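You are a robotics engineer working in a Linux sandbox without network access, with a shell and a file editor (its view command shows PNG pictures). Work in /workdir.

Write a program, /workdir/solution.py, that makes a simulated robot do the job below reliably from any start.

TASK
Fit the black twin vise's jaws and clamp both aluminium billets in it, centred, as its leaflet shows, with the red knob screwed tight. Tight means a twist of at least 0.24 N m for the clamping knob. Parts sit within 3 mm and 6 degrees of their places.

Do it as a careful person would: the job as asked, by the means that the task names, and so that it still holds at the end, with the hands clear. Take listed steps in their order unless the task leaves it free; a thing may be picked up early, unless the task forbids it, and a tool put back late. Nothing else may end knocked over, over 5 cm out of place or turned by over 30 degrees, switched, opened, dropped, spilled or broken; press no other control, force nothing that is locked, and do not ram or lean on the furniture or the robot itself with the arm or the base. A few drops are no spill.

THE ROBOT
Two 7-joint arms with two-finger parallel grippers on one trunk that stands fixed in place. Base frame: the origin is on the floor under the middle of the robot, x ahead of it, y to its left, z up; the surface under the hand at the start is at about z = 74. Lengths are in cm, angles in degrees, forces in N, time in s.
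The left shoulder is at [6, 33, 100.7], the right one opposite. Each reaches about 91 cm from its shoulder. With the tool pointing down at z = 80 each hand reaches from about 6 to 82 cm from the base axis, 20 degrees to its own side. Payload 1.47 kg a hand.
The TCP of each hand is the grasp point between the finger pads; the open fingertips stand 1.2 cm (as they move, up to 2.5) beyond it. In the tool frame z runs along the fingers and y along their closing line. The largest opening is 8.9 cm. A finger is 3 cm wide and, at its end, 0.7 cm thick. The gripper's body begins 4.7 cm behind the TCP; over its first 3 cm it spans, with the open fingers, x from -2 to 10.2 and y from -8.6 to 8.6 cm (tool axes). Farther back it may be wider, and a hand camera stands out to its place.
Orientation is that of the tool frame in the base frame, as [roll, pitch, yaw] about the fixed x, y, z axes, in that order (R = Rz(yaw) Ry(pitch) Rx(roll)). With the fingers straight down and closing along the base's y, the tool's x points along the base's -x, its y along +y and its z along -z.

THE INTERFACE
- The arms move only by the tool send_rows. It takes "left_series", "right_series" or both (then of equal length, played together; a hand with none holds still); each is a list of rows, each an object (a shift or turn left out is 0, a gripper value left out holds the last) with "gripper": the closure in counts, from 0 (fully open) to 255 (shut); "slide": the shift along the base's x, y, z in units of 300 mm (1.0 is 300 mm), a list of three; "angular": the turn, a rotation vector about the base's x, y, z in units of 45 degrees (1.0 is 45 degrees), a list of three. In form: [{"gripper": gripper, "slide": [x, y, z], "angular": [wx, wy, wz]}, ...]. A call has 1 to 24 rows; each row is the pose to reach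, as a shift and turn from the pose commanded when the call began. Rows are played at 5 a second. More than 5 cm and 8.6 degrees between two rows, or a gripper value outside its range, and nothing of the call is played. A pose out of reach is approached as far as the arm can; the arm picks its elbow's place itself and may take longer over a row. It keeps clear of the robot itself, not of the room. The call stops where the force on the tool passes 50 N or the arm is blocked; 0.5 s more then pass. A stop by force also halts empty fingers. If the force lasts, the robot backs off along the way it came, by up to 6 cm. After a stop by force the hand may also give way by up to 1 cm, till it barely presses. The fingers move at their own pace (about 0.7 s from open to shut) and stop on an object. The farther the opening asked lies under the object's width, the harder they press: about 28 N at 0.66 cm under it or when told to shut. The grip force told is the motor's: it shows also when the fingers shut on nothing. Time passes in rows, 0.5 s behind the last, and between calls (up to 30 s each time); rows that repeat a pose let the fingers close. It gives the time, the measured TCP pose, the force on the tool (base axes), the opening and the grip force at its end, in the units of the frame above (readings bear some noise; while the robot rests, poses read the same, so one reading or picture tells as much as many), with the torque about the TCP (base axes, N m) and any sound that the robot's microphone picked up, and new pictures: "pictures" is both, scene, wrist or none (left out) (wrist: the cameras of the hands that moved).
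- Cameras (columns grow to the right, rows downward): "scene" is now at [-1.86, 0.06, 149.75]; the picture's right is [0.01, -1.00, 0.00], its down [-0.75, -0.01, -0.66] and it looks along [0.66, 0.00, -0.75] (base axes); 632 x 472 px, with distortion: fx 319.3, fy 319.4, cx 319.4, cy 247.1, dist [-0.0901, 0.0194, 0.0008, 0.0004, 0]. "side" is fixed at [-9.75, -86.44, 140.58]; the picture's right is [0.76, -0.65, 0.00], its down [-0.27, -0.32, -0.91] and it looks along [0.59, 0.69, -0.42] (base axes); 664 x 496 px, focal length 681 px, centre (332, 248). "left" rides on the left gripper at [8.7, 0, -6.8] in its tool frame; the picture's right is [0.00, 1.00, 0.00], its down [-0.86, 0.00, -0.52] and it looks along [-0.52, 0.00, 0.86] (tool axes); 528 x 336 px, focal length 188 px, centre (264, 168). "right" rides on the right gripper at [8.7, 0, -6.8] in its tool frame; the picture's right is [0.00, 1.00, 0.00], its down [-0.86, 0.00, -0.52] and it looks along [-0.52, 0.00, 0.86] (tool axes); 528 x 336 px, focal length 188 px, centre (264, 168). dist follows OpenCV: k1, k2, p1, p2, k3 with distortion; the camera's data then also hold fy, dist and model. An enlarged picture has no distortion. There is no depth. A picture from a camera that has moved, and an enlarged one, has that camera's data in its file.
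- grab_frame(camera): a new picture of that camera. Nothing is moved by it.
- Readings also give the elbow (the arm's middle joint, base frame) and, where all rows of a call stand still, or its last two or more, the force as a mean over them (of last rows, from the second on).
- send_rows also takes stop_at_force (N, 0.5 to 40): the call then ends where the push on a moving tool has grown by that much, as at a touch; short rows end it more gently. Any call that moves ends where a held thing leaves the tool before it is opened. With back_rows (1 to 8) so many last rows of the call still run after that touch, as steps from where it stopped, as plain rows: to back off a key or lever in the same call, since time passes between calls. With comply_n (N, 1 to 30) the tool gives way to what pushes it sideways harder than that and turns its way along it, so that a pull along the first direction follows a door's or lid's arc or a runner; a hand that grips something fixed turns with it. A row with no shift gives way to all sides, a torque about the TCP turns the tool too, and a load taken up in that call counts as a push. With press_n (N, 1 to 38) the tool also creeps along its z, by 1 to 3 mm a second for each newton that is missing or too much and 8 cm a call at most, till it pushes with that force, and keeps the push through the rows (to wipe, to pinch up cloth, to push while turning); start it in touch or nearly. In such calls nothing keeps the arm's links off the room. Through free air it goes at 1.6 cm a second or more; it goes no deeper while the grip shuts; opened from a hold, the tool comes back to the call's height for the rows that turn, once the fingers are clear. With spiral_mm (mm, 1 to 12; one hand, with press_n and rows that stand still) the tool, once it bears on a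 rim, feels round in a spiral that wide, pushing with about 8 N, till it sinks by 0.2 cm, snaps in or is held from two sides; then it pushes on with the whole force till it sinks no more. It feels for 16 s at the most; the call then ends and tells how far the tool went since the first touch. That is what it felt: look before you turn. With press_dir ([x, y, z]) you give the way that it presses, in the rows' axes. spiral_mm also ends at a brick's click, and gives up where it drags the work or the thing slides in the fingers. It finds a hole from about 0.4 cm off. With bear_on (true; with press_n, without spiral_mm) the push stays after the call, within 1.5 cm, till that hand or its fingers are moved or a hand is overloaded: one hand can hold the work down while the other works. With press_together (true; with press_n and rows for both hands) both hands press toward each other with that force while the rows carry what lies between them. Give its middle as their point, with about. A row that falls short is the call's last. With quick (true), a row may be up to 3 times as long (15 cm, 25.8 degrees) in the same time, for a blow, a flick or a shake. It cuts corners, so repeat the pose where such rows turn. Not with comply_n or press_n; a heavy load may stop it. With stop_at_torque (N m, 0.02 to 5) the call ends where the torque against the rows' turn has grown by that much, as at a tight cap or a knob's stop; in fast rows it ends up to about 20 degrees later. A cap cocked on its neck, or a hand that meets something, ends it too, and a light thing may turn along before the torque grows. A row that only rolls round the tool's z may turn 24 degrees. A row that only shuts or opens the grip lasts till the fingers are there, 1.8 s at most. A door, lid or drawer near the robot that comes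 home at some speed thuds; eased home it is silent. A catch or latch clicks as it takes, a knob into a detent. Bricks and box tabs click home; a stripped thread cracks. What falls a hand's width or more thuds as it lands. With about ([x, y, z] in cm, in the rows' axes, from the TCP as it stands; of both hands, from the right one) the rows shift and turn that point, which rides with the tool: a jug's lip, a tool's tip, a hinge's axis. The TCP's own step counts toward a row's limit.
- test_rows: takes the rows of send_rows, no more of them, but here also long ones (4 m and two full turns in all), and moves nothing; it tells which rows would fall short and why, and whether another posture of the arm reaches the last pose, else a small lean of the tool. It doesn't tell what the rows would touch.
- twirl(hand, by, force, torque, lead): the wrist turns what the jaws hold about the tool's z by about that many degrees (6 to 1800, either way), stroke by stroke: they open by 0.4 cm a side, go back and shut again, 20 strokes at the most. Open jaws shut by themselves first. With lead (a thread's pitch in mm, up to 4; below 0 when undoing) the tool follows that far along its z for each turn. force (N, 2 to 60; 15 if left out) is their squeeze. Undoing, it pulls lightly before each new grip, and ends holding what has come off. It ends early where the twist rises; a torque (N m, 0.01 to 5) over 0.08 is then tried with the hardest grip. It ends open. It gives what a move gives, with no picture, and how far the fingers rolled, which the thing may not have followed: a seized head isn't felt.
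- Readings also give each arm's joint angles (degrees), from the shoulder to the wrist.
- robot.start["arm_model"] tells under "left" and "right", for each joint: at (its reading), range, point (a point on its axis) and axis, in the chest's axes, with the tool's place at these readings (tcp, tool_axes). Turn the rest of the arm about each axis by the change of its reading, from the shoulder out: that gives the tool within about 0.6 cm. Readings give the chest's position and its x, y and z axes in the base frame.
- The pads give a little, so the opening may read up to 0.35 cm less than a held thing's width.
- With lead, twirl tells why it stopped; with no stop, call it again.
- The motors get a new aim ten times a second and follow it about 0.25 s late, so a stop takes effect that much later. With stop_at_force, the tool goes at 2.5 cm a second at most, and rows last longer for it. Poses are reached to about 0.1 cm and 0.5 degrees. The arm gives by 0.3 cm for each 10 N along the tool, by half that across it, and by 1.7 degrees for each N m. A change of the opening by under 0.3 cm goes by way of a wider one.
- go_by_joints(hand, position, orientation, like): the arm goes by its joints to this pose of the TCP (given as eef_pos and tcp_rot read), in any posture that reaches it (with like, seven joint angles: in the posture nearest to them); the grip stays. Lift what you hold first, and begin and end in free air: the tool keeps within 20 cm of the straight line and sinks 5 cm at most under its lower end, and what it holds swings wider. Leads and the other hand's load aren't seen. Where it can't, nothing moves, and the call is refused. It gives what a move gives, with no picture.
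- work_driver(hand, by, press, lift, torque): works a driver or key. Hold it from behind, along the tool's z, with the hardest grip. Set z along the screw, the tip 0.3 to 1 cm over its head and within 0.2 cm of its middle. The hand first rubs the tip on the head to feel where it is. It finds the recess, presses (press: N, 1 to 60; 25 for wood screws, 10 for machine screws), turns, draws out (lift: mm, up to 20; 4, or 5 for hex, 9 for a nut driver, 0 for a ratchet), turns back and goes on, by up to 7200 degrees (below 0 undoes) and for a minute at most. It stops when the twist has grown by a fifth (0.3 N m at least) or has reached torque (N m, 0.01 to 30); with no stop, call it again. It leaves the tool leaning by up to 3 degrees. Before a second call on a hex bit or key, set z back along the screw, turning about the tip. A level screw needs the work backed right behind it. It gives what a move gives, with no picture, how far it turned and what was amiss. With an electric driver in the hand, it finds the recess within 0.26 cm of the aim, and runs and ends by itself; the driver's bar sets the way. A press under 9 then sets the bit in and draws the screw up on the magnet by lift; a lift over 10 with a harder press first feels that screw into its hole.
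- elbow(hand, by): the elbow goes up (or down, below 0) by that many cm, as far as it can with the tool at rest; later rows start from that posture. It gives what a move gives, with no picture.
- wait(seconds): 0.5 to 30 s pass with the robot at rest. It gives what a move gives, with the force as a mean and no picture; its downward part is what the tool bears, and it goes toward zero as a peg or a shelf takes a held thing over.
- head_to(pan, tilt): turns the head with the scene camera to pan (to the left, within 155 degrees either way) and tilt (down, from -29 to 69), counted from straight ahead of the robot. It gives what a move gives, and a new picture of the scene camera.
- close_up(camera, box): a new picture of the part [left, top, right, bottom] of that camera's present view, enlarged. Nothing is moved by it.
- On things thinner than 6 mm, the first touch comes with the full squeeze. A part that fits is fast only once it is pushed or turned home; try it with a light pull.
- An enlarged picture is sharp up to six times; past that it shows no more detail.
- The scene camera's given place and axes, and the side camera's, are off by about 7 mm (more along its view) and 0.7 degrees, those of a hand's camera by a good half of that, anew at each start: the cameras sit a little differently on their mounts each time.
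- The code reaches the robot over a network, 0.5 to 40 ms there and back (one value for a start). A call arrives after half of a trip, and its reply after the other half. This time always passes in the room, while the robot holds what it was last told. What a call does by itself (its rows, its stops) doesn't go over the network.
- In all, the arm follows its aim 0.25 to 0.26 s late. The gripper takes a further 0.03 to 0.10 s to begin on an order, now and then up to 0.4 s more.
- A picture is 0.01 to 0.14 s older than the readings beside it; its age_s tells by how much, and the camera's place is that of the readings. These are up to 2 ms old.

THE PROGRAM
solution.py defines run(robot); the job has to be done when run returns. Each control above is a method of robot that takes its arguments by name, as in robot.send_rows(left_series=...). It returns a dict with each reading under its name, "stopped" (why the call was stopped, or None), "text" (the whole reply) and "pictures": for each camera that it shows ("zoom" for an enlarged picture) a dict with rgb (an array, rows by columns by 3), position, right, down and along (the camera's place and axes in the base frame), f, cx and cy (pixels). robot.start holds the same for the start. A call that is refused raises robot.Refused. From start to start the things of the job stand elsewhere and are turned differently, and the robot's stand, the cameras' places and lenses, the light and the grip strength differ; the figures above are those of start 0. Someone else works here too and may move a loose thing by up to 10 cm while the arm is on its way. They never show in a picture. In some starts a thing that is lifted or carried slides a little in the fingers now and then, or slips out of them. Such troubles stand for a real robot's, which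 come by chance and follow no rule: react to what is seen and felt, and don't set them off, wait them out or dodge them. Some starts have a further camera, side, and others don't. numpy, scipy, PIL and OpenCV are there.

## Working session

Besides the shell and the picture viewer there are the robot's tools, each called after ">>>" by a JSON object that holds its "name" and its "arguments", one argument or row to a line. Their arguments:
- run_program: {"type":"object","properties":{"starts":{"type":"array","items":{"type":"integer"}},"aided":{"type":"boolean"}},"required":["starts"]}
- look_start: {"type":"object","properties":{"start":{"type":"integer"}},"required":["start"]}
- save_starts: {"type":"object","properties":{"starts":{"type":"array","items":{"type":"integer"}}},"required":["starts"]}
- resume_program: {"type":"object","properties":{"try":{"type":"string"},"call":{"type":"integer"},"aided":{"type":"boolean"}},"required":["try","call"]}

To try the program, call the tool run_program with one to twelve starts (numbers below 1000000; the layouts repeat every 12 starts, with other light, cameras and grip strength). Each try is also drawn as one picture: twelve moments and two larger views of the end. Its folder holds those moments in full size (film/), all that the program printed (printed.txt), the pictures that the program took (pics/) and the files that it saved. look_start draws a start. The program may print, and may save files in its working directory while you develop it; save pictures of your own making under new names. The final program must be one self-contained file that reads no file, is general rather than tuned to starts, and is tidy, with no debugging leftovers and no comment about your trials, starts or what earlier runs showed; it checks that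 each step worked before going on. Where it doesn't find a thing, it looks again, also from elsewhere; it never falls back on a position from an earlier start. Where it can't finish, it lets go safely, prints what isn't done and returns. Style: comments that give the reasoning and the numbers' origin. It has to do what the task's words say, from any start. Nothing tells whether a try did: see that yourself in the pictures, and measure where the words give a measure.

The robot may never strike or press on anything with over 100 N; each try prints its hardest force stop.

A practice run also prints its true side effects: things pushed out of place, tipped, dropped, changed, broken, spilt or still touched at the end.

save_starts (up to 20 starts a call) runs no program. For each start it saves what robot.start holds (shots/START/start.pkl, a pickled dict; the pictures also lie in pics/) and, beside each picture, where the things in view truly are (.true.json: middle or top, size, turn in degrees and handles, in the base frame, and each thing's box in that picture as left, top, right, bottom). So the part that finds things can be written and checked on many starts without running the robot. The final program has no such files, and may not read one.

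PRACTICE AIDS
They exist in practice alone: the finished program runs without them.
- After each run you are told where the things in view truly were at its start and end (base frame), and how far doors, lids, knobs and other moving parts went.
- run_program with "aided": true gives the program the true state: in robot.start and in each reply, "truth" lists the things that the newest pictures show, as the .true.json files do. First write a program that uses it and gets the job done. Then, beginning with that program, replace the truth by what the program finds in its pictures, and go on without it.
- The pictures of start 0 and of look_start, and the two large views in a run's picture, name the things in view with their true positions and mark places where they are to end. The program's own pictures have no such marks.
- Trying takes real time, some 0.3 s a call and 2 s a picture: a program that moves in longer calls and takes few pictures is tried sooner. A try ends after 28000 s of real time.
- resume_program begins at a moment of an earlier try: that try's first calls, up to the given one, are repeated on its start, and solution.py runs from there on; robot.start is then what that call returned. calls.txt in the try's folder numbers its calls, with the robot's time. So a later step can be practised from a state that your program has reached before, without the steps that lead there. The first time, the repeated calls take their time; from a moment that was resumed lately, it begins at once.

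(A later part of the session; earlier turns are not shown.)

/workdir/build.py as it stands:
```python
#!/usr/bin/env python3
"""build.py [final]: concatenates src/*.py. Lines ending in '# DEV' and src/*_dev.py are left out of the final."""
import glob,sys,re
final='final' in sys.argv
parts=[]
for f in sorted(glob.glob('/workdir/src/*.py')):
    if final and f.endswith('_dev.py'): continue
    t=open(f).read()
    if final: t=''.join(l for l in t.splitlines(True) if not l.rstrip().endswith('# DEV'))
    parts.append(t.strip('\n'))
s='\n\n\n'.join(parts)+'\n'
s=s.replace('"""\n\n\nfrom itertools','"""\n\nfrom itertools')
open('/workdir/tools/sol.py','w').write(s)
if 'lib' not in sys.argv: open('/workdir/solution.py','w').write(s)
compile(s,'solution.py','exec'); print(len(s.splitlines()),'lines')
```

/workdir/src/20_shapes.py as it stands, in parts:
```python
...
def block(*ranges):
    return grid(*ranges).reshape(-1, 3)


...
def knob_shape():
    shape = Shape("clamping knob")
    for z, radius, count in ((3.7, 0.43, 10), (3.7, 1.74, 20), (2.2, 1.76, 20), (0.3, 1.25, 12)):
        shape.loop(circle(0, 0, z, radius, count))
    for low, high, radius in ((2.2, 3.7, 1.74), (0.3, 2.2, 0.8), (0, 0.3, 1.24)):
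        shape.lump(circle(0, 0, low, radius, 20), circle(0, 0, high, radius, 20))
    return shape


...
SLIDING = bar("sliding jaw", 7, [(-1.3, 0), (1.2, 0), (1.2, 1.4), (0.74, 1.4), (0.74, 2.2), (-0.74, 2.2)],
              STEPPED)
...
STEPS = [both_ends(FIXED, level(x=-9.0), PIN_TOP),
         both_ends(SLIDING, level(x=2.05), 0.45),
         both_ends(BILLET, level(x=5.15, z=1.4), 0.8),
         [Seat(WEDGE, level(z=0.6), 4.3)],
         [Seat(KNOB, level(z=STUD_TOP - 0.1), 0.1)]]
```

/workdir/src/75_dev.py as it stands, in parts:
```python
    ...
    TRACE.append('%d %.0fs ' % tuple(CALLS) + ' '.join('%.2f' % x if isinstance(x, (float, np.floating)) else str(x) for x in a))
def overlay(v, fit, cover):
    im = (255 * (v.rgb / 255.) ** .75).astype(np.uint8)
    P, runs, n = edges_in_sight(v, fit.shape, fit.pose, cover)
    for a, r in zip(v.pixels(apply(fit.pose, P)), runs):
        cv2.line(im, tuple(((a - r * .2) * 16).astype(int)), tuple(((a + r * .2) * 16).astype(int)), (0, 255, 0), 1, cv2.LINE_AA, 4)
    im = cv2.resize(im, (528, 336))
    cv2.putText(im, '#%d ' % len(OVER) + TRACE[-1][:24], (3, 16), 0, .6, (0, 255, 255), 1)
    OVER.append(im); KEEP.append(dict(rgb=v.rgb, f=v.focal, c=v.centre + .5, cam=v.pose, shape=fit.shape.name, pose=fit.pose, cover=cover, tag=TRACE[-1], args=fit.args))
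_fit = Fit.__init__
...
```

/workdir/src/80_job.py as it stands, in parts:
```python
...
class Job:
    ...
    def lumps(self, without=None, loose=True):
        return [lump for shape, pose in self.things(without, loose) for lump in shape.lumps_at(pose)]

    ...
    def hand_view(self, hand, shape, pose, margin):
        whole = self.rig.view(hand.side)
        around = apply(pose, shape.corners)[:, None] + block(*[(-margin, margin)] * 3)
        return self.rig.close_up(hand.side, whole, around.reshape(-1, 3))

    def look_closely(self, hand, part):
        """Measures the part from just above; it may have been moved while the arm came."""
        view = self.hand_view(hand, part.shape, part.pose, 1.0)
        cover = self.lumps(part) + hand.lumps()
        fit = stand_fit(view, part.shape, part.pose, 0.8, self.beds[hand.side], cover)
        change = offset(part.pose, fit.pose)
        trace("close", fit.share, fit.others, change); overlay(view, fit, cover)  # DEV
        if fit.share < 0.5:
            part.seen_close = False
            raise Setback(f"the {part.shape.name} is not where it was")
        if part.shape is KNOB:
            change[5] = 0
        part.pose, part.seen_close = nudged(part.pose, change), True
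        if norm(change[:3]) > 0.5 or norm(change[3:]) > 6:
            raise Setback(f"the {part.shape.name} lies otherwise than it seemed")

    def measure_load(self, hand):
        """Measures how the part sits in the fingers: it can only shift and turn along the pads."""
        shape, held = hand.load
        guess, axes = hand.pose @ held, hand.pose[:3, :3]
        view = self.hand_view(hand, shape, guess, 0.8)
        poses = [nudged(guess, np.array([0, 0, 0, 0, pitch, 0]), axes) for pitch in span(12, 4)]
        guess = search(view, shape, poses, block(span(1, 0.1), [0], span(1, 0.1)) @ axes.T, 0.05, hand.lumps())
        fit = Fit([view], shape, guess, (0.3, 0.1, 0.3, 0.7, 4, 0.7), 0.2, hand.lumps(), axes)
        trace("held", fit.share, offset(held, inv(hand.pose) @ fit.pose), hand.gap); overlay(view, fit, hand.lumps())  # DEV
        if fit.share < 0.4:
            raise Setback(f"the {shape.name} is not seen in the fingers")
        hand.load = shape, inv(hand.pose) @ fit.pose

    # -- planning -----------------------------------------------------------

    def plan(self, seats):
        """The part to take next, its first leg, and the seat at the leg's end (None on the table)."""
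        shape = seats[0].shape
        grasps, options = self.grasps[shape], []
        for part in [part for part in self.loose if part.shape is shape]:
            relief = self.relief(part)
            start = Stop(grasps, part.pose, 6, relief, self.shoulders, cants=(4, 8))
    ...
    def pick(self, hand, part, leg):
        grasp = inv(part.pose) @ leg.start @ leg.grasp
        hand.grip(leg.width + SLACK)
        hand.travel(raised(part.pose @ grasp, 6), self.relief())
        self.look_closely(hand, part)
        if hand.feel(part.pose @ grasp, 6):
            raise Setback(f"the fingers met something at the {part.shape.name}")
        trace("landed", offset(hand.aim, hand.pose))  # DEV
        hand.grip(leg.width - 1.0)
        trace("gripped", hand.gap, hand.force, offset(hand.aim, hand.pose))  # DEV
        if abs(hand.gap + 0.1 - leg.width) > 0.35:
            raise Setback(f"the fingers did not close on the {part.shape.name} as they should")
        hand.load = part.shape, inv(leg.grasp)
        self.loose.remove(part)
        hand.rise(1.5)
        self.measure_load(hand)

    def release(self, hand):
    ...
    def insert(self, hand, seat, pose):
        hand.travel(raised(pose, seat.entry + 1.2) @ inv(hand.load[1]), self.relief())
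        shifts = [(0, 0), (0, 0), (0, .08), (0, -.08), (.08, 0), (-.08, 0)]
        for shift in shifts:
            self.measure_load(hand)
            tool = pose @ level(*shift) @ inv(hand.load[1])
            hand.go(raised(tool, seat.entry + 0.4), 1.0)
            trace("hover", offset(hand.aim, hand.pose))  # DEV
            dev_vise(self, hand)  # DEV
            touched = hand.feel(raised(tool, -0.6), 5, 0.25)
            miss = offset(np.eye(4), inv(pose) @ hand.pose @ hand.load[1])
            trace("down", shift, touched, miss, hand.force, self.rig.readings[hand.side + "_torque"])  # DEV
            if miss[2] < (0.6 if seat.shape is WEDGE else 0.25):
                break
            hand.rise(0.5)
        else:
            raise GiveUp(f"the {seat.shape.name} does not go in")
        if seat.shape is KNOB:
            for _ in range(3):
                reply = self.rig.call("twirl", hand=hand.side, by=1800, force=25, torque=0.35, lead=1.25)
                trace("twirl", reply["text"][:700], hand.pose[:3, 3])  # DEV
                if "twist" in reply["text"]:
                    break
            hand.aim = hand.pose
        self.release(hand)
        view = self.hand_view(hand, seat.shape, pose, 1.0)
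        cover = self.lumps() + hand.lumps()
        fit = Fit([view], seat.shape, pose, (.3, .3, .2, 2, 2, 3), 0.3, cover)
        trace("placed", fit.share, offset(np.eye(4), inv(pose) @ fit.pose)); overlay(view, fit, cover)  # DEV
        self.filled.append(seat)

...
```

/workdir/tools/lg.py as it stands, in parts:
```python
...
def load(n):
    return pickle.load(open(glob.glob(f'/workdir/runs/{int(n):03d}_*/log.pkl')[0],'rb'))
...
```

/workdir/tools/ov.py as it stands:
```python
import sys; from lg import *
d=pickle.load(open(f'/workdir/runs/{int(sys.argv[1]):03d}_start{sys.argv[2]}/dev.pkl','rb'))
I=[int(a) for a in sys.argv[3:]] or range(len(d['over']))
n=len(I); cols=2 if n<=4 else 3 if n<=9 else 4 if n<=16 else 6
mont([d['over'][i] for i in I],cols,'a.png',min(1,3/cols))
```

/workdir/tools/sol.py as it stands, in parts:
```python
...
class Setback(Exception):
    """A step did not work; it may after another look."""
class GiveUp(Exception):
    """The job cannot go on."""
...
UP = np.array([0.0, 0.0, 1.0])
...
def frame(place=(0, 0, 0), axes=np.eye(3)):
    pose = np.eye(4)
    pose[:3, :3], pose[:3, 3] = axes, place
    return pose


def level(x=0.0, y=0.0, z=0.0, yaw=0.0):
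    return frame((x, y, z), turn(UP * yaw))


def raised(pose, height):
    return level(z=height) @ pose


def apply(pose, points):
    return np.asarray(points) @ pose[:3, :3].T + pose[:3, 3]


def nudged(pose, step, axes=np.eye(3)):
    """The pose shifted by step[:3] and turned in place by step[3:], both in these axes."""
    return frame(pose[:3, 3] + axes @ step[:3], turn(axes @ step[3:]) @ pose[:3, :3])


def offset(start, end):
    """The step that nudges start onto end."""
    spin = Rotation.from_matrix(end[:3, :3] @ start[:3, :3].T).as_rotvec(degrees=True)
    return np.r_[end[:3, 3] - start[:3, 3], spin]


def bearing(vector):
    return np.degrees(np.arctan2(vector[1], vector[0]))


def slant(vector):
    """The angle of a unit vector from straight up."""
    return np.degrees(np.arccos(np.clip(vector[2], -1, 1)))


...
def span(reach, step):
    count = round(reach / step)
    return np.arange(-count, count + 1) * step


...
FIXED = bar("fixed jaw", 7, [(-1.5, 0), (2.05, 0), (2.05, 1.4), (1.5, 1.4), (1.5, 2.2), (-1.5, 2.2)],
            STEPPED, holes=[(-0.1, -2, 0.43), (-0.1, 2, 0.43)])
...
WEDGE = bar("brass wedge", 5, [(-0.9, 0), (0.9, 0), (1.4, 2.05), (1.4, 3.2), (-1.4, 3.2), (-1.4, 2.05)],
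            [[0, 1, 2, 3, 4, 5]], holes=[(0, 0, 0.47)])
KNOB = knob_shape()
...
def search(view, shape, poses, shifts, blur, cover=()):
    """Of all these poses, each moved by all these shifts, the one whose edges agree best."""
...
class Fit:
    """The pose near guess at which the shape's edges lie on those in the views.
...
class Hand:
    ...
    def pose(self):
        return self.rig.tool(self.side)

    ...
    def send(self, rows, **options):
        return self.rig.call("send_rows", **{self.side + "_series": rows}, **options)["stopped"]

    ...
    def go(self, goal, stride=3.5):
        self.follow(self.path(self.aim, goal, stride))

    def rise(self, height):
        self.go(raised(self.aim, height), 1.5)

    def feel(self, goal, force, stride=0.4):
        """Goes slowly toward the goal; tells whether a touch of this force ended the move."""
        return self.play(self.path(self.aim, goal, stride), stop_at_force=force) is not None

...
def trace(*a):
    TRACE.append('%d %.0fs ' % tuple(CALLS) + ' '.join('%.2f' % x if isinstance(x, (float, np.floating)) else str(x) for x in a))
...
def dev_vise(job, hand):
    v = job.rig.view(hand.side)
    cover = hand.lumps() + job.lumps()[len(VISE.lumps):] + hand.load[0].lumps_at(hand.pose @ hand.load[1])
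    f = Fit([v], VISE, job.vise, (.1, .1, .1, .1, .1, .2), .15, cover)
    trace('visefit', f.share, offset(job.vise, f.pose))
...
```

View /workdir/v/a.png

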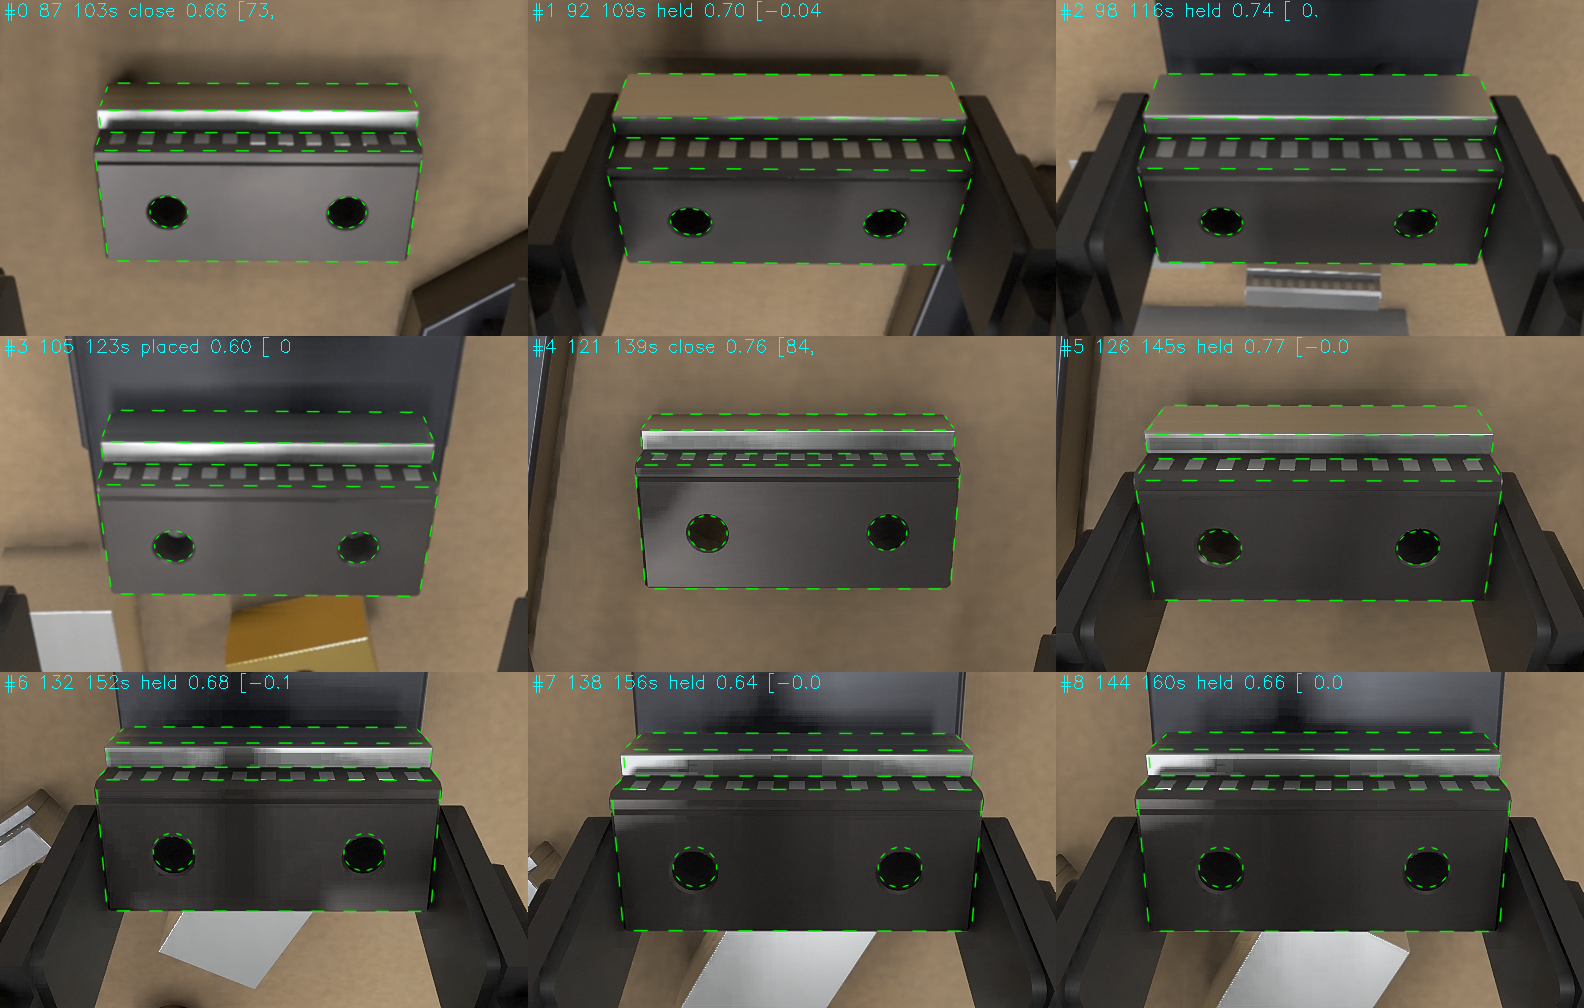

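View /workdir/runs/009_start0/film.png

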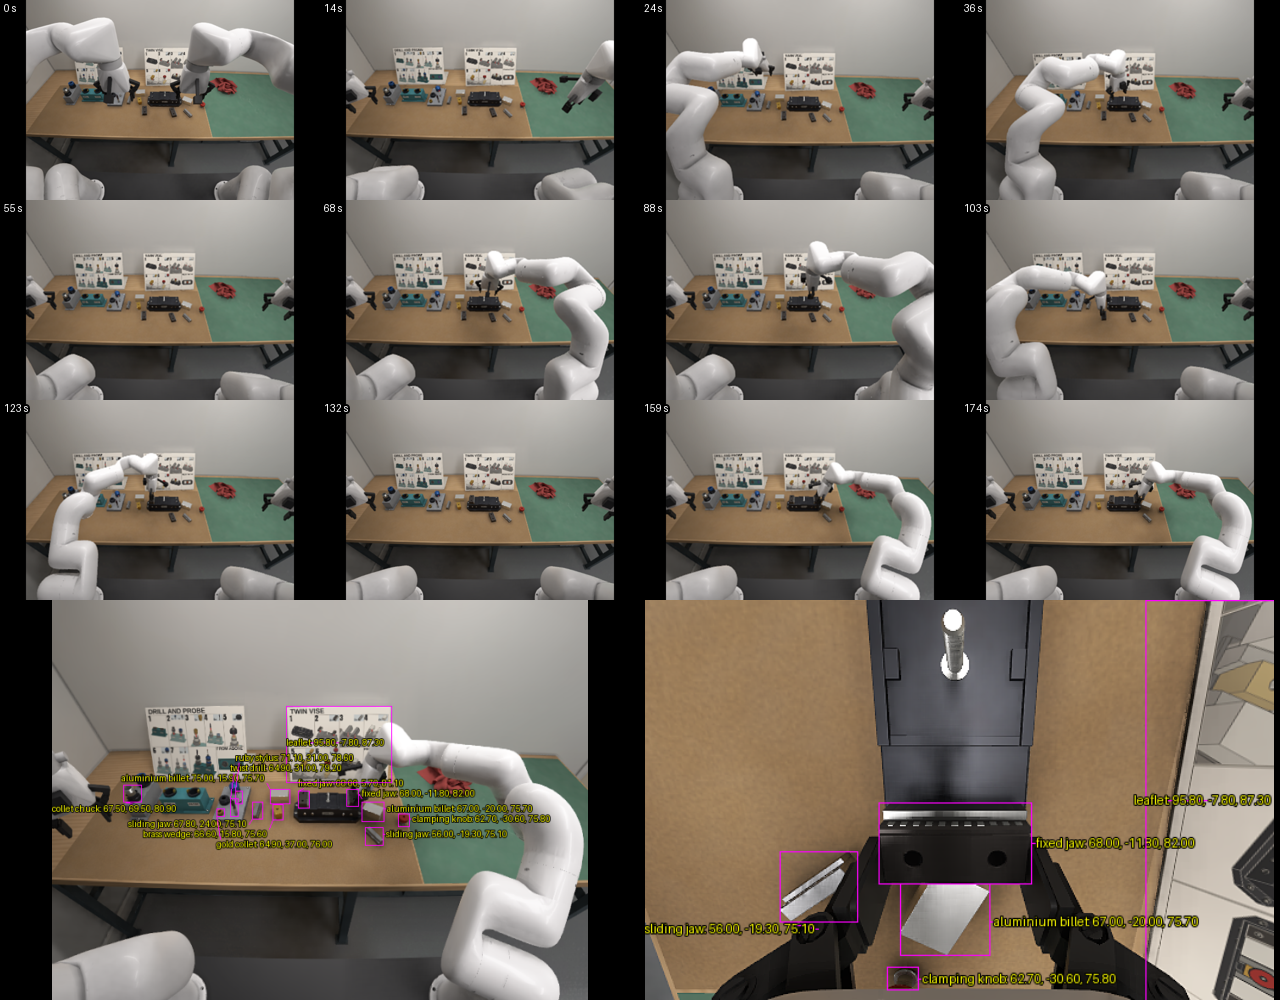

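```bash
cd /workdir && python3 - <<'EOF'
p='/workdir/src/80_job.py'; s=open(p).read()
a=s.index("        shifts = [(0, 0), (0, 0)"); b=s.index("        if seat.shape is KNOB:\n            for _")
s=s[:a]+'''        for shift in range(3):
            self.measure_load(hand)
            tool = pose @ inv(hand.load[1])
            hand.go(raised(tool, seat.entry + 0.4), 1.0)
            trace("hover", offset(hand.aim, hand.pose))  # DEV
            dev_vise(self, hand)  # DEV
            touched = hand.feel(raised(tool, -0.6), 6, 0.25)
            miss = offset(np.eye(4), inv(pose) @ hand.pose @ hand.load[1])
            trace("down", shift, touched, miss, hand.force, self.rig.readings[hand.side + "_torque"])  # DEV
            limit = {WEDGE: 1.0, FIXED: 0.6}.get(seat.shape, 0.3)
            if miss[2] < limit:
                break
            hand.send([{}] * 3, press_n=10, spiral_mm=3, press_dir=[0, 0, -1])
            hand.aim = hand.pose
            miss = offset(np.eye(4), inv(pose) @ hand.pose @ hand.load[1])
            trace("spiral", miss, hand.force, self.rig.readings["text"][:300])  # DEV
            if miss[2] < limit:
                break
            hand.rise(1.0)
            hand.aim = hand.pose
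        else:
            raise GiveUp(f"the {seat.shape.name} does not go in")
'''+s[b:]
s=s.replace('''        hand.rise(1.5)
        self.measure_load(hand)
''','''        self.measure_load(hand, True)
        hand.rise(1.5)
        self.measure_load(hand)
''')
s=s.replace("def measure_load(self, hand):","def measure_load(self, hand, standing=False):")
s=s.replace("for pitch in span(12, 4)]","for pitch in span(0 if standing else 12, 4)]").replace("(0.3, 0.1, 0.3, 0.7, 4, 0.7)","(0.3, 0.1, 0.3, 0.7, 0.1 if standing else 4, 0.7)")
s=s.replace('''        hand.load = shape, inv(hand.pose) @ fit.pose
''','''        change = offset(hand.pose @ held, fit.pose)
        if standing or norm(change[:3]) > 0.15 or norm(change[3:]) > 3:
            hand.load = shape, inv(hand.pose) @ fit.pose
''')
open(p,'w').write(s)
EOF
python3 build.py
```

```text
1250 lines
```

>>> {"name": "run_program", "arguments": {
  "starts": [0],
  "aided": true
}}

```text
start 0: the program ran to its end; ended at 413 s after 425 calls; force stops 0; side effects: none; picture: runs/010_start0/film.png
truly, at the start (base frame, cm): fixed jaw middle [57.7, 11.4, 75.1], turned -85.0 degrees; sliding jaw middle [67.8, 24.0, 75.1], turned -93.0 degrees; aluminium billet middle [75.0, 15.9, 75.7], turned 1.0 degrees; fixed jaw middle [56.5, -9.0, 75.1], turned 105.0 degrees; sliding jaw middle [56.0, -19.3, 75.1], turned 125.0 degrees; aluminium billet middle [67.0, -20.0, 75.7], turned -29.0 degrees; brass wedge middle [66.6, 15.8, 75.6], turned -74.0 degrees; clamping knob middle [62.7, -30.6, 75.8], turned -90.0 degrees
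truly, at the end (base frame, cm): fixed jaw middle [68.0, 5.7, 81.1], turned 90.0 degrees; sliding jaw middle [68.0, -0.8, 81.1], turned 90.0 degrees; aluminium billet middle [67.9, 2.2, 83.1], turned -90.0 degrees; fixed jaw middle [68.0, -11.7, 81.1], turned -90.0 degrees; sliding jaw middle [68.3, -5.1, 81.3], turned -91.0 degrees; aluminium billet middle [67.5, -8.2, 83.3], turned -90.0 degrees; brass wedge middle [68.0, -3.0, 81.8], turned -90.0 degrees; clamping knob middle [62.7, -30.6, 75.8], turned -90.0 degrees; collet chuck middle [67.5, 69.5, 80.9], turned -50.0 degrees; gold collet middle [64.9, 37.0, 76.0], turned -90.0 degrees
the clamping knob is not where it was
the clamping knob is not where it was
the clamping knob is not where it was
the clamping knob is not where it was
the clamping knob is not where it was
the clamping knob is not where it was
Not done: too many tries
```

```bash
cd /workdir; grep -v -e found -e sighting runs/010_start0/trace.txt | cut -c1-900
```

```text
83 93s vise [ 0.    0.01 -0.    0.    0.    0.15] [0.48 2.31 1.87 1.85 1.74 1.88 1.3  1.14 0.81 3.65 2.31 1.44 1.63]
83 93s plan fixed jaw 1.96 1.96 0 7.00 0.00 [57.75 11.14 74.  ] [67.98  6.01 80.  ]
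87 101s close 0.67 [74, 30] [-0.04 -0.03 -0.01  0.09  0.01  0.13]
88 105s landed [-0.11  0.01 -0.04  0.07  0.15 -0.2 ]
89 106s gripped 7.01 [0.6 0.6 2.1] [-0.1   0.07  0.01 -0.02  0.04 -0.2 ]
91 106s held 0.65 [-0.07 -0.03 -0.04 -0.01  0.02  0.15] 7.01
94 107s held 0.73 [ 0.02 -0.   -0.   -0.18  1.67 -0.09] 7.01
100 114s held 0.73 [ 0.01 -0.01  0.01 -0.07  1.9  -0.25] 7.01
101 115s hover [-0.01  0.11 -0.06 -0.02  0.01  0.2 ]
102 115s visefit 0.82 [ 0.04 -0.01  0.04 -0.03 -0.02 -0.  ]
103 118s down 0 True [-0.01  0.07  0.02  0.09 -0.12  0.2 ] [ 0.6 -0.1 -2. ] [-0.06, 0.06, 0.01]
107 120s placed 0.59 [ 0.    0.03  0.03 -0.06 -0.83  0.52]
119 129s plan fixed jaw 5.10 5.10 1 7.00 10.00 [56.44 -8.72 73.99] [ 68.02 -11.99  80.  ]
123 138s close 0.75 [83, 31] [-0.04  0.04  0.   -0.05 -0.02  0.14]
124 142s landed [ 0.09  0.03  0.04  0.03  0.02 -0.06]
125 144s gripped 6.97 [-0.8 -0.4  0.7] [ 0.03 -0.   -0.07  0.1   0.14 -0.07]
127 144s held 0.65 [ 0.04  0.03 -0.06  0.08  0.02 -0.09] 6.97
130 145s held 0.64 [-0.04 -0.01 -0.02  0.07 -3.94  0.24] 6.97
136 154s held 0.76 [0.07 0.   0.03 0.12 5.86 0.06] 6.97
137 155s hover [-0.1  -0.04  0.02  0.15  0.21  0.08]
138 155s visefit 0.89 [-0.07  0.13  0.06  0.    0.01 -0.03]
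139 157s down 0 True [-0.01 -0.02  0.48  0.21 -0.05 -0.02] [ 0.4 -1.  -4.3] [-0.09, 0.02, -0.08]
143 159s placed 0.78 [ 0.02  0.   -0.03  0.13 -0.34  0.03]
154 166s plan sliding jaw 3.51 3.51 1 7.00 0.00 [ 56.05 -19.27  74.  ] [68.01 -5.04 80.  ]
158 173s close 0.68 [35, 26] [-0.07  0.   -0.01  0.08  0.04  0.02]
159 177s landed [ 0.   -0.02  0.01 -0.2   0.01 -0.12]
160 178s gripped 7.02 [-0.2  0.7  0.2] [ 0.   -0.01  0.01 -0.2   0.01 -0.12]
162 178s held 0.86 [-0.23 -0.09  0.18  0.05  0.02 -0.11] 7.02
165 179s held 0.87 [ 0.06 -0.    0.01  0.05  2.61  0.01] 7.02
169 185s held 0.83 [-0.06 -0.1   0.21 -0.15 -1.19 -0.08] 7.02
170 186s hover [-0.05  0.04  0.12  0.03 -0.    0.14]
171 186s visefit 0.93 [-0.01  0.05 -0.01 -0.    0.01 -0.  ]
172 188s down 0 True [-0.02  0.07  0.18  0.    0.03  0.14] [-0.1 -0.3 -2.1] [0.03, -0.03, -0.02]
176 190s placed 0.61 [ 0.01 -0.    0.31  2.21  2.03 -1.18]
188 198s plan sliding jaw 4.68 4.68 0 7.00 0.00 [67.73 24.02 74.  ] [68.   -0.94 80.  ]
193 206s close 0.63 [48, 20] [0.19 0.05 0.01 0.09 0.01 0.15]
194 209s landed [ 0.07 -0.05 -0.05 -0.44 -0.17 -0.  ]
195 210s gripped 7.00 [-1.2 -0.8  0.2] [-0.02 -0.06 -0.03 -0.44 -0.07 -0.  ]
197 210s held 0.58 [-0.08 -0.01 -0.06 -0.04 -0.01 -0.03] 7.00
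200 211s held 0.66 [ 0.08 -0.02 -0.02 -0.07  3.38 -0.  ] 7.00
205 218s held 0.69 [-0.02  0.    0.02 -0.06 -0.09 -0.02] 7.00
206 219s hover [-0.07 -0.    0.02  0.37 -0.01 -0.02]
207 219s visefit 0.83 [ 0.03 -0.04  0.09  0.02 -0.   -0.01]
208 221s down 0 True [ 0.01  0.03  0.11 -0.01 -0.37  0.08] [-0.2 -0.2 -1.2] [-0.01, 0.0, 0.02]
212 223s placed 0.86 [-0.06 -0.01  0.1  -0.04  3.98 -0.02]
224 232s plan aluminium billet 2.31 2.31 0 7.00 10.00 [74.99 15.95 74.  ] [67.99  2.16 81.4 ]
229 240s close 0.66 [35] [-0.15 -0.09 -0.04  0.01  0.03  0.02]
230 244s landed [ 0.03  0.02 -0.01 -0.01 -0.2   0.18]
231 245s gripped 7.01 [-0.5  0.1  0.6] [ 0.02  0.01  0.   -0.01 -0.2   0.18]
233 245s held 0.80 [ 0.08 -0.02 -0.08 -0.25 -0.   -0.01] 7.01
236 246s held 0.95 [ 0.03 -0.01 -0.02  0.    0.15  0.11] 7.01
241 251s held 0.87 [ 0.02  0.   -0.01 -0.14 -0.17 -0.13] 7.01
242 252s hover [ 0.01  0.12 -0.   -0.2  -0.14 -0.01]
243 252s visefit 0.70 [ 0.07  0.07 -0.   -0.    0.   -0.09]
244 254s down 0 True [0.04 0.04 0.06 0.05 0.2  0.05] [-0.2  0.2 -2.2] [-0.02, 0.05, 0.01]
248 257s placed 0.89 [ 0.1   0.05 -0.08  0.5  -0.16  0.09]
260 263s plan aluminium billet 5.44 5.44 1 4.50 10.00 [ 67.04 -19.93  74.  ] [68.01 -8.14 81.4 ]
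264 270s close 0.77 [48] [-0.05 -0.05 -0.01  0.06 -0.02 -0.07]
265 274s landed [-0.07 -0.04  0.06  0.02 -0.07  0.31]
266 275s gripped 4.47 [-1.1 -1.5  2. ] [-0.05 -0.08  0.08  0.02 -0.07  0.31]
268 275s held 0.84 [ 0.06 -0.    0.06  0.2  -0.02  0.12] 4.47
271 276s held 0.87 [-0.01 -0.    0.    0.04 -0.16  0.08] 4.47
276 281s held 0.83 [ 0.01  0.01 -0.01  0.04  0.1  -0.12] 4.47
277 282s hover [ 0.02  0.01  0.08  0.03 -0.28  0.33]
278 282s visefit 0.83 [-0.05  0.02 -0.03  0.    0.01 -0.19]
279 283s down 0 True [ 0.03 -0.09  0.36  0.18 -0.07  0.32] [ 0.6 -0.1 -2.6] [-0.02, -0.01, -0.02]
280 301s spiral [ 0.11 -0.35  0.15  0.78  0.51 -0.48] [-1.3  0.5  5.9] t: 300.6
left_eef_pos: [36.0, 53.97, 105.15]
left_tcp_rot: [-179.8, 0.0, 35.0]
left_wrist_force: [0.2, -0.5, 0.1]
left_mean force: [-0.03, 0.06, -0.03]
left_torque: [0.0, 0.03, -0.03]
left_finger_gap: 7.97
left_gripper_force: 0.0
left_joint angles: [-39.1, -22.1, 3.6, 124.8, 1.2, 77.2, -1.1]
left_el
284 303s placed 0.69 [ 0.14  0.19  0.02 -0.26 -0.22 -0.32]
294 308s plan brass wedge 7.55 7.55 0 5.00 20.00 [66.54 15.78 73.99] [68.   -2.99 80.6 ]
298 314s close 0.80 [45] [ 0.09  0.18 -0.01 -0.05 -0.02  0.27]
299 317s landed [ 0.05 -0.15  0.17  0.21 -0.12  0.24]
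300 318s gripped 5.00 [ 0.1 -1.   0.9] [ 0.05 -0.17  0.19  0.21 -0.12  0.24]
302 318s held 0.72 [-0.16 -0.03  0.16  0.1   0.04 -0.21] 5.00
305 319s held 0.73 [-0.01 -0.    0.02  0.07  0.33 -0.09] 5.00
308 323s held 0.82 [-0.    0.    0.02 -0.03  0.5  -0.13] 5.00
309 324s hover [-0.02 -0.02  0.18 -0.04 -0.21  0.16]
310 324s visefit 0.71 [ 0.04  0.03  0.06 -0.01 -0.    0.02]
311 326s down 0 True [-0.01 -0.12  3.58 -0.12  0.04  0.12] [-0.1  1.3 -3.6] [-0.02, 0.02, -0.02]
312 336s STOP send_rows stopped in row 3 (left hand): it sank and bears again, or is held from two sides; the commanded pose is now the measured one
312 336s spiral [ 0.12  0.02 -0.45 -0.87  0.34 -0.  ] [ 1.4  0.  -2.2] t: 336.3
left_eef_pos: [67.89, -3.1, 84.54]
left_tcp_rot: [-179.1, -20.3, -90.4]
left_wrist_force: [1.4, 0.0, -2.2]
left_mean force: [-0.24, 1.39, 2.16]
left_torque: [0.02, 0.01, 0.03]
left_finger_gap: 5.0
left_gripper_force: 25.6
left_joint angles: [10.5, 52.9, 24.9, 66.7, -1.9, 53.6, -64.8]
left_e
316 338s placed 0.75 [-0.1   0.06 -0.25 -0.19  2.2   0.33]
328 345s plan clamping knob 4.64 4.64 1 3.50 0.00 [ 62.75 -30.67  74.  ] [68.   -2.99 84.32]
332 350s close 0.48 [22] [-0.13  0.01  0.01  0.07 -0.03  4.  ]
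332 350s SETBACK the clamping knob is not where it was
344 356s plan clamping knob 4.64 4.64 1 3.50 0.00 [ 62.76 -30.67  74.  ] [68.   -2.99 84.32]
348 362s close 0.39 [18] [-0.02  0.07  0.   -0.01  0.01  7.98]
348 362s SETBACK the clamping knob is not where it was
360 367s plan clamping knob 4.64 4.64 1 3.50 0.00 [ 62.75 -30.68  74.  ] [68.   -2.99 84.32]
364 372s close 0.39 [18] [ 0.02 -0.01  0.    0.05 -0.02 12.01]
364 372s SETBACK the clamping knob is not where it was
376 378s plan clamping knob 4.64 4.64 1 3.50 0.00 [ 62.75 -30.68  74.  ] [68.   -2.99 84.32]
380 384s close 0.43 [19] [-0.06  0.    0.01  0.   -0.02 12.01]
380 384s SETBACK the clamping knob is not where it was
393 390s plan clamping knob 4.64 4.64 1 3.50 0.00 [ 62.76 -30.67  74.  ] [68.   -2.99 84.32]
397 396s close 0.38 [17] [-0.13  0.01  0.01 -0.02 -0.   12.01]
397 396s SETBACK the clamping knob is not where it was
409 402s plan clamping knob 4.64 4.64 1 3.50 0.00 [ 62.76 -30.67  74.  ] [68.   -2.99 84.32]
413 407s close 0.44 [19] [-0.16  0.08  0.01  0.05 -0.   -0.01]
413 407s SETBACK the clamping knob is not where it was
```

```bash
cd /workdir/tools && python3 ov.py 10 0 10 11 12 13 14 15 16 17 19 && cp ../v/a.png ../v/b.png && python3 ov.py 10 0 20 21 26 29 30 31 34 35 36
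```

```text
(no output)
```

View /workdir/v/b.png

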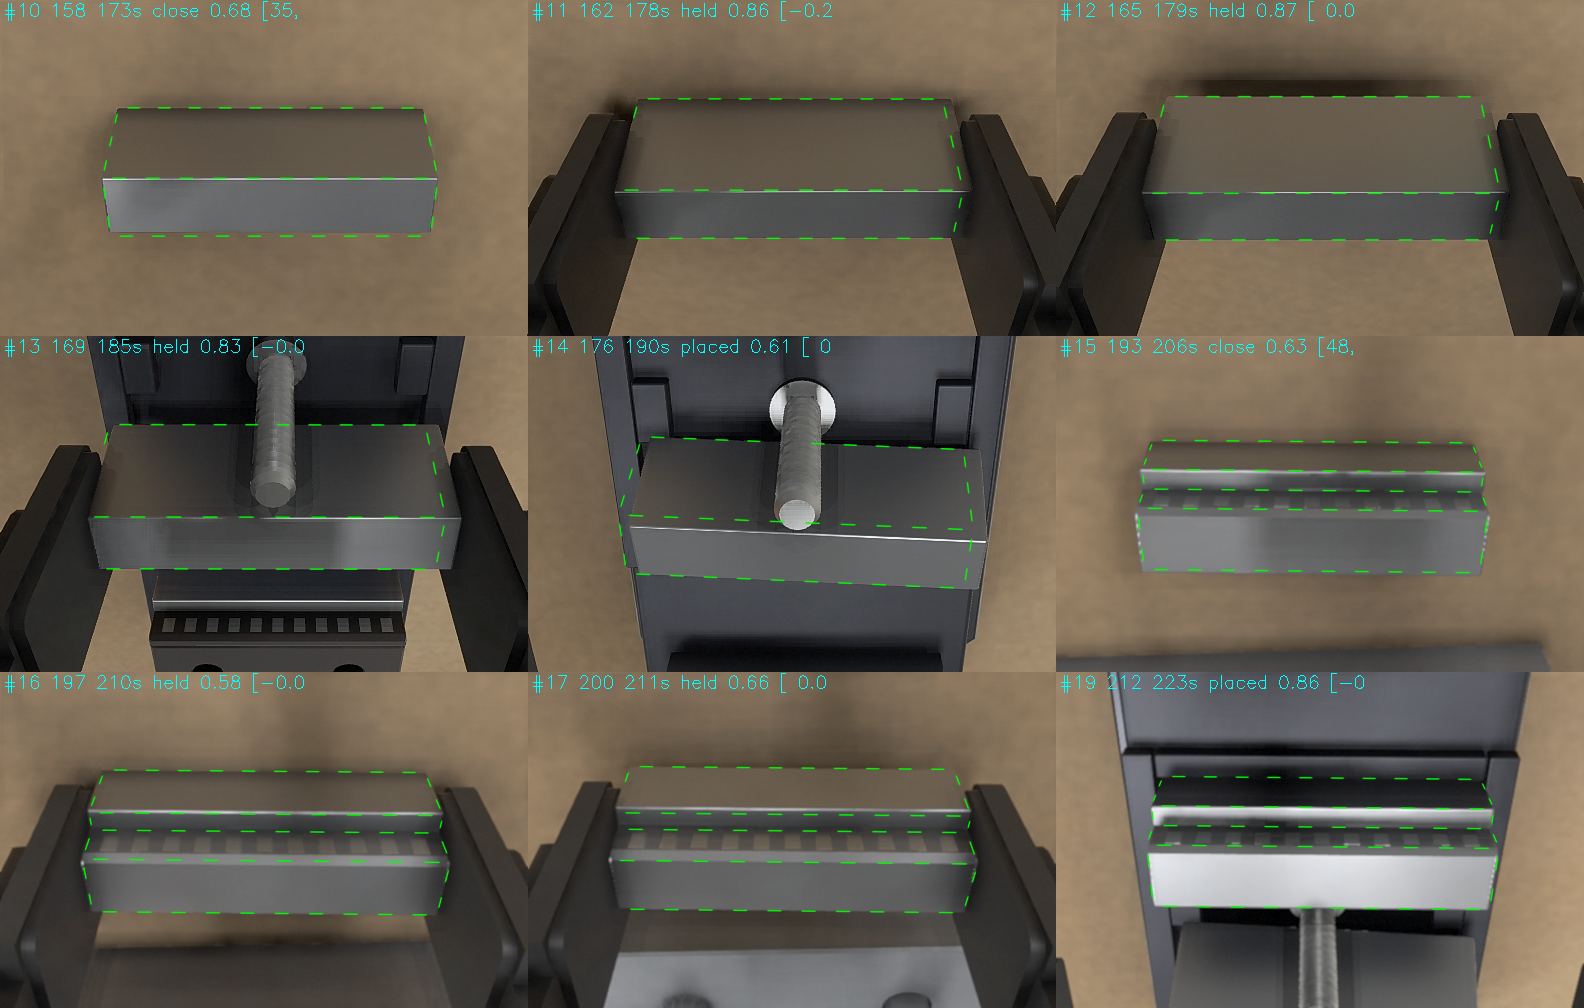

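View /workdir/v/a.png

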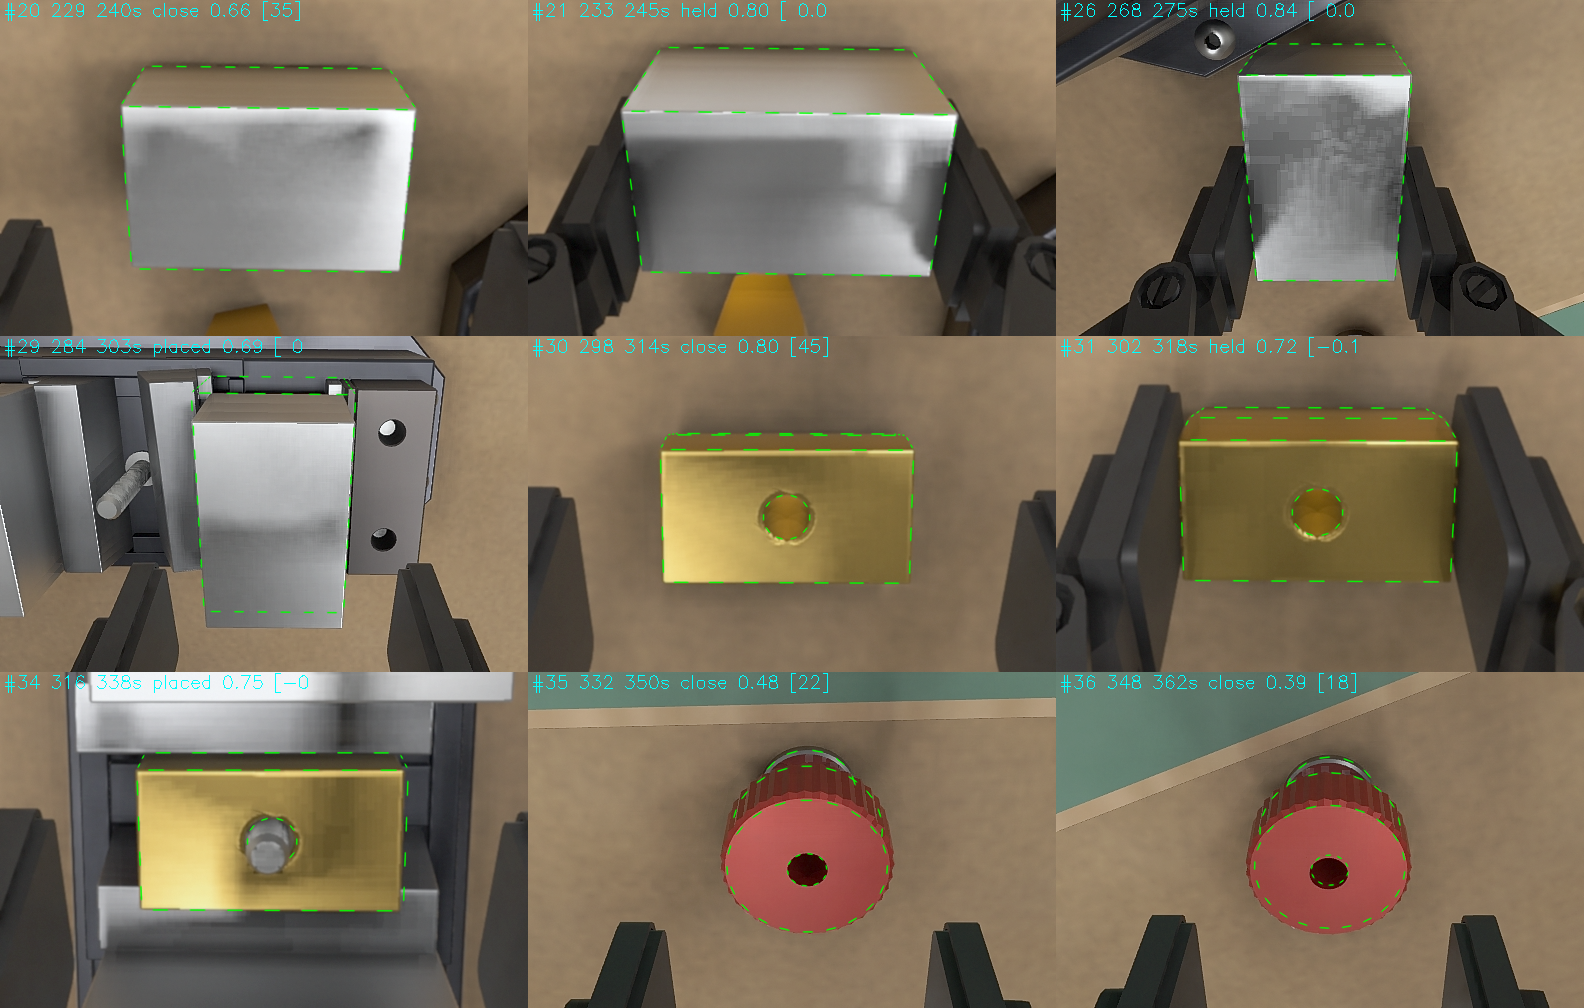

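```bash
cd /workdir && python3 - <<'EOF'
p='/workdir/src/80_job.py'; s=open(p).read()
a=s.index("    def measure_load"); b=s.index("    # -- planning")
s=s[:a]+'''    def measure_grasp(self, hand, part):
        """How the part sits in the fingers, while it still stands: its height and its lean are known then."""
        closing = hand.pose[:3, 1] * [1, 1, 0] / norm(hand.pose[:2, 1])
        axes = np.c_[np.cross(closing, UP), closing, UP]
        # The pads have centred and squared it.
        twist = 0 if part.shape is KNOB else (bearing(closing) - bearing(part.pose[:, 0]) + 45) % 90 - 45
        guess = nudged(part.pose, np.r_[0, 0, 0, UP * twist])
        depths = (apply(guess, part.shape.corners) - hand.pose[:3, 3]) @ closing
        guess = frame(-closing * (depths.max() + depths.min()) / 2) @ guess
        view = self.hand_view(hand, part.shape, guess, 0.8)
        fit = Fit([view], part.shape, guess, (0.1, 0.005, 0.005, 0.05, 0.05, 0.05), 0.2, hand.lumps(), axes)
        trace("grasp", fit.share, offset(inv(hand.pose) @ guess, inv(hand.pose) @ fit.pose)[:3], dev_truth(self, fit)); overlay(view, fit, hand.lumps(), hand)  # DEV
        hand.load = part.shape, inv(hand.pose) @ fit.pose

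    def measure_load(self, hand):
        """Measures how the part sits in the fingers: it can only shift and turn along the pads."""
        shape, held = hand.load
        guess, axes = hand.pose @ held, hand.pose[:3, :3]
        view = self.hand_view(hand, shape, guess, 0.8)
        poses = [nudged(guess, np.array([0, 0, 0, 0, pitch, 0]), axes) for pitch in span(0, 4)]
        guess = search(view, shape, poses, block([0], [0], span(1.2, 0.05)), 0.05, hand.lumps())
        fit = Fit([view], shape, guess, (0.03, 0.005, 0.2, 0.05, 0.7, 0.05), 0.2, hand.lumps(), axes)
        trace("held", fit.share, offset(held, inv(hand.pose) @ fit.pose)[[0, 2, 4]], hand.gap, dev_truth(self, fit)); overlay(view, fit, hand.lumps(), hand)  # DEV
        if fit.share < 0.3:
            raise Setback(f"the {shape.name} is not seen in the fingers")
        change = offset(hand.pose @ held, fit.pose)
        if norm(change[:3]) > 0.12 or norm(change[3:]) > 3:
            hand.load = shape, inv(hand.pose) @ fit.pose

'''+s[b:]
s=s.replace('''        hand.load = part.shape, inv(leg.grasp)
''','').replace("self.measure_load(hand, True)","self.measure_grasp(hand, part)")
s=s.replace("fit.share < 0.5:\n            part.seen","fit.share < 0.35:\n            part.seen")
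s=s.replace("            dev_vise(self, hand)  # DEV\n","").replace('''            trace("hover", offset(hand.aim, hand.pose))  # DEV\n''','')
s=s.replace(''', self.rig.readings["text"][:300])''',')').replace(''', self.rig.readings[hand.side + "_torque"])''',')')
s=s.replace('''        trace("landed", offset(hand.aim, hand.pose))  # DEV\n''','')
s=s.replace('''        if seat.shape is KNOB:
            for _''','''        if seat.shape is SLIDING:
            hand.rise(0.15)
            hand.feel(frame(-0.5 * pose[:3, 0]) @ hand.aim, 3, 0.1)
            trace("slid", offset(np.eye(4), inv(pose) @ hand.pose @ hand.load[1]), hand.force)  # DEV
        if seat.shape is KNOB:
            for _''')
s=s.replace('''reply["text"][:700]''','''[l for l in reply["text"].splitlines() if not l.startswith(("left", "chest", "head"))]''')
s=s.replace('''inv(pose) @ fit.pose)); overlay''','''inv(pose) @ fit.pose), dev_truth(self, fit)); overlay''')
open(p,'w').write(s)
p='/workdir/src/20_shapes.py'; s=open(p).read()
s=s.replace("level(x=2.05)","level(x=2.13)").replace("level(z=0.6), 4.3","level(z=0.5), 4.4").replace("x=5.15","x=5.13")
s=s.replace("(3.7, 1.74, 20), (2.2, 1.76, 20)","(3.62, 1.77, 20), (2.15, 1.8, 20)").replace("(2.2, 3.7, 1.74)","(2.15, 3.7, 1.75)")
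open(p,'w').write(s)
p='/workdir/src/75_dev.py'; s=open(p).read()
s=s.replace("def overlay(v, fit, cover):","def overlay(v, fit, cover, hand=None):").replace("args=fit.args))","args=fit.args, truth=getattr(fit, 'truth', None), tool=hand and hand.pose))")
s+='''def dev_truth(job, fit):
    c = apply(fit.pose, (fit.shape.corners.max(0) + fit.shape.corners.min(0)) / 2)
    T = [t for t in job.rig.readings.get('truth') or [] if t['name'] == fit.shape.name]
    if not T: return ''
    t = fit.truth = min(T, key=lambda t: norm(t['centre'] - c))
    return 'err %s tilt %s/%.0f' % (c - t['centre'], t['tilt'], slant(fit.pose[:3, 2]))
'''
open(p,'w').write(s)
EOF
python3 build.py
```

```text
1270 lines
```

>>> {"name": "run_program", "arguments": {
  "starts": [1],
  "aided": true
}}

```text
start 1: the program ran to its end; ended at 558 s after 398 calls; force stops 0; side effects: none; picture: runs/011_start1/film.png
truly, at the start (base frame, cm): fixed jaw middle [55.8, 5.5, 75.1], turned -106.0 degrees; sliding jaw middle [55.8, 15.3, 75.1], turned -102.0 degrees; aluminium billet middle [75.3, 16.5, 75.7], turned 30.0 degrees; fixed jaw middle [62.5, -20.5, 75.1], turned 89.0 degrees; sliding jaw middle [74.4, -23.3, 75.1], turned 88.0 degrees; aluminium billet middle [80.0, -11.2, 75.7], turned 5.0 degrees; brass wedge middle [66.4, 14.2, 75.6], turned -112.0 degrees; clamping knob middle [81.2, -29.6, 75.8], turned -76.0 degrees; twist drill middle [64.9, 31.0, 79.2], turned -90.0 degrees; gold collet middle [64.9, 37.0, 76.0], turned -90.0 degrees; ruby stylus middle [71.1, 31.0, 78.6], turned -90.0 degrees
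truly, at the end (base frame, cm): fixed jaw middle [68.0, 5.7, 81.1], turned 90.0 degrees; sliding jaw middle [68.0, -0.8, 81.1], turned 90.0 degrees; aluminium billet middle [68.1, 2.2, 83.1], turned 90.0 degrees; fixed jaw middle [68.0, -11.7, 81.1], turned -90.0 degrees; sliding jaw middle [68.0, -5.1, 81.1], turned -90.0 degrees; aluminium billet middle [68.0, -8.2, 83.1], turned -90.0 degrees; brass wedge middle [68.0, -3.0, 81.8], turned -90.0 degrees; clamping knob middle [68.0, -3.0, 85.2], turned -61.0 degrees; collet chuck middle [67.5, 69.5, 80.9], turned -50.0 degrees; gold collet middle [64.9, 37.0, 76.0], turned -90.0 degrees
```

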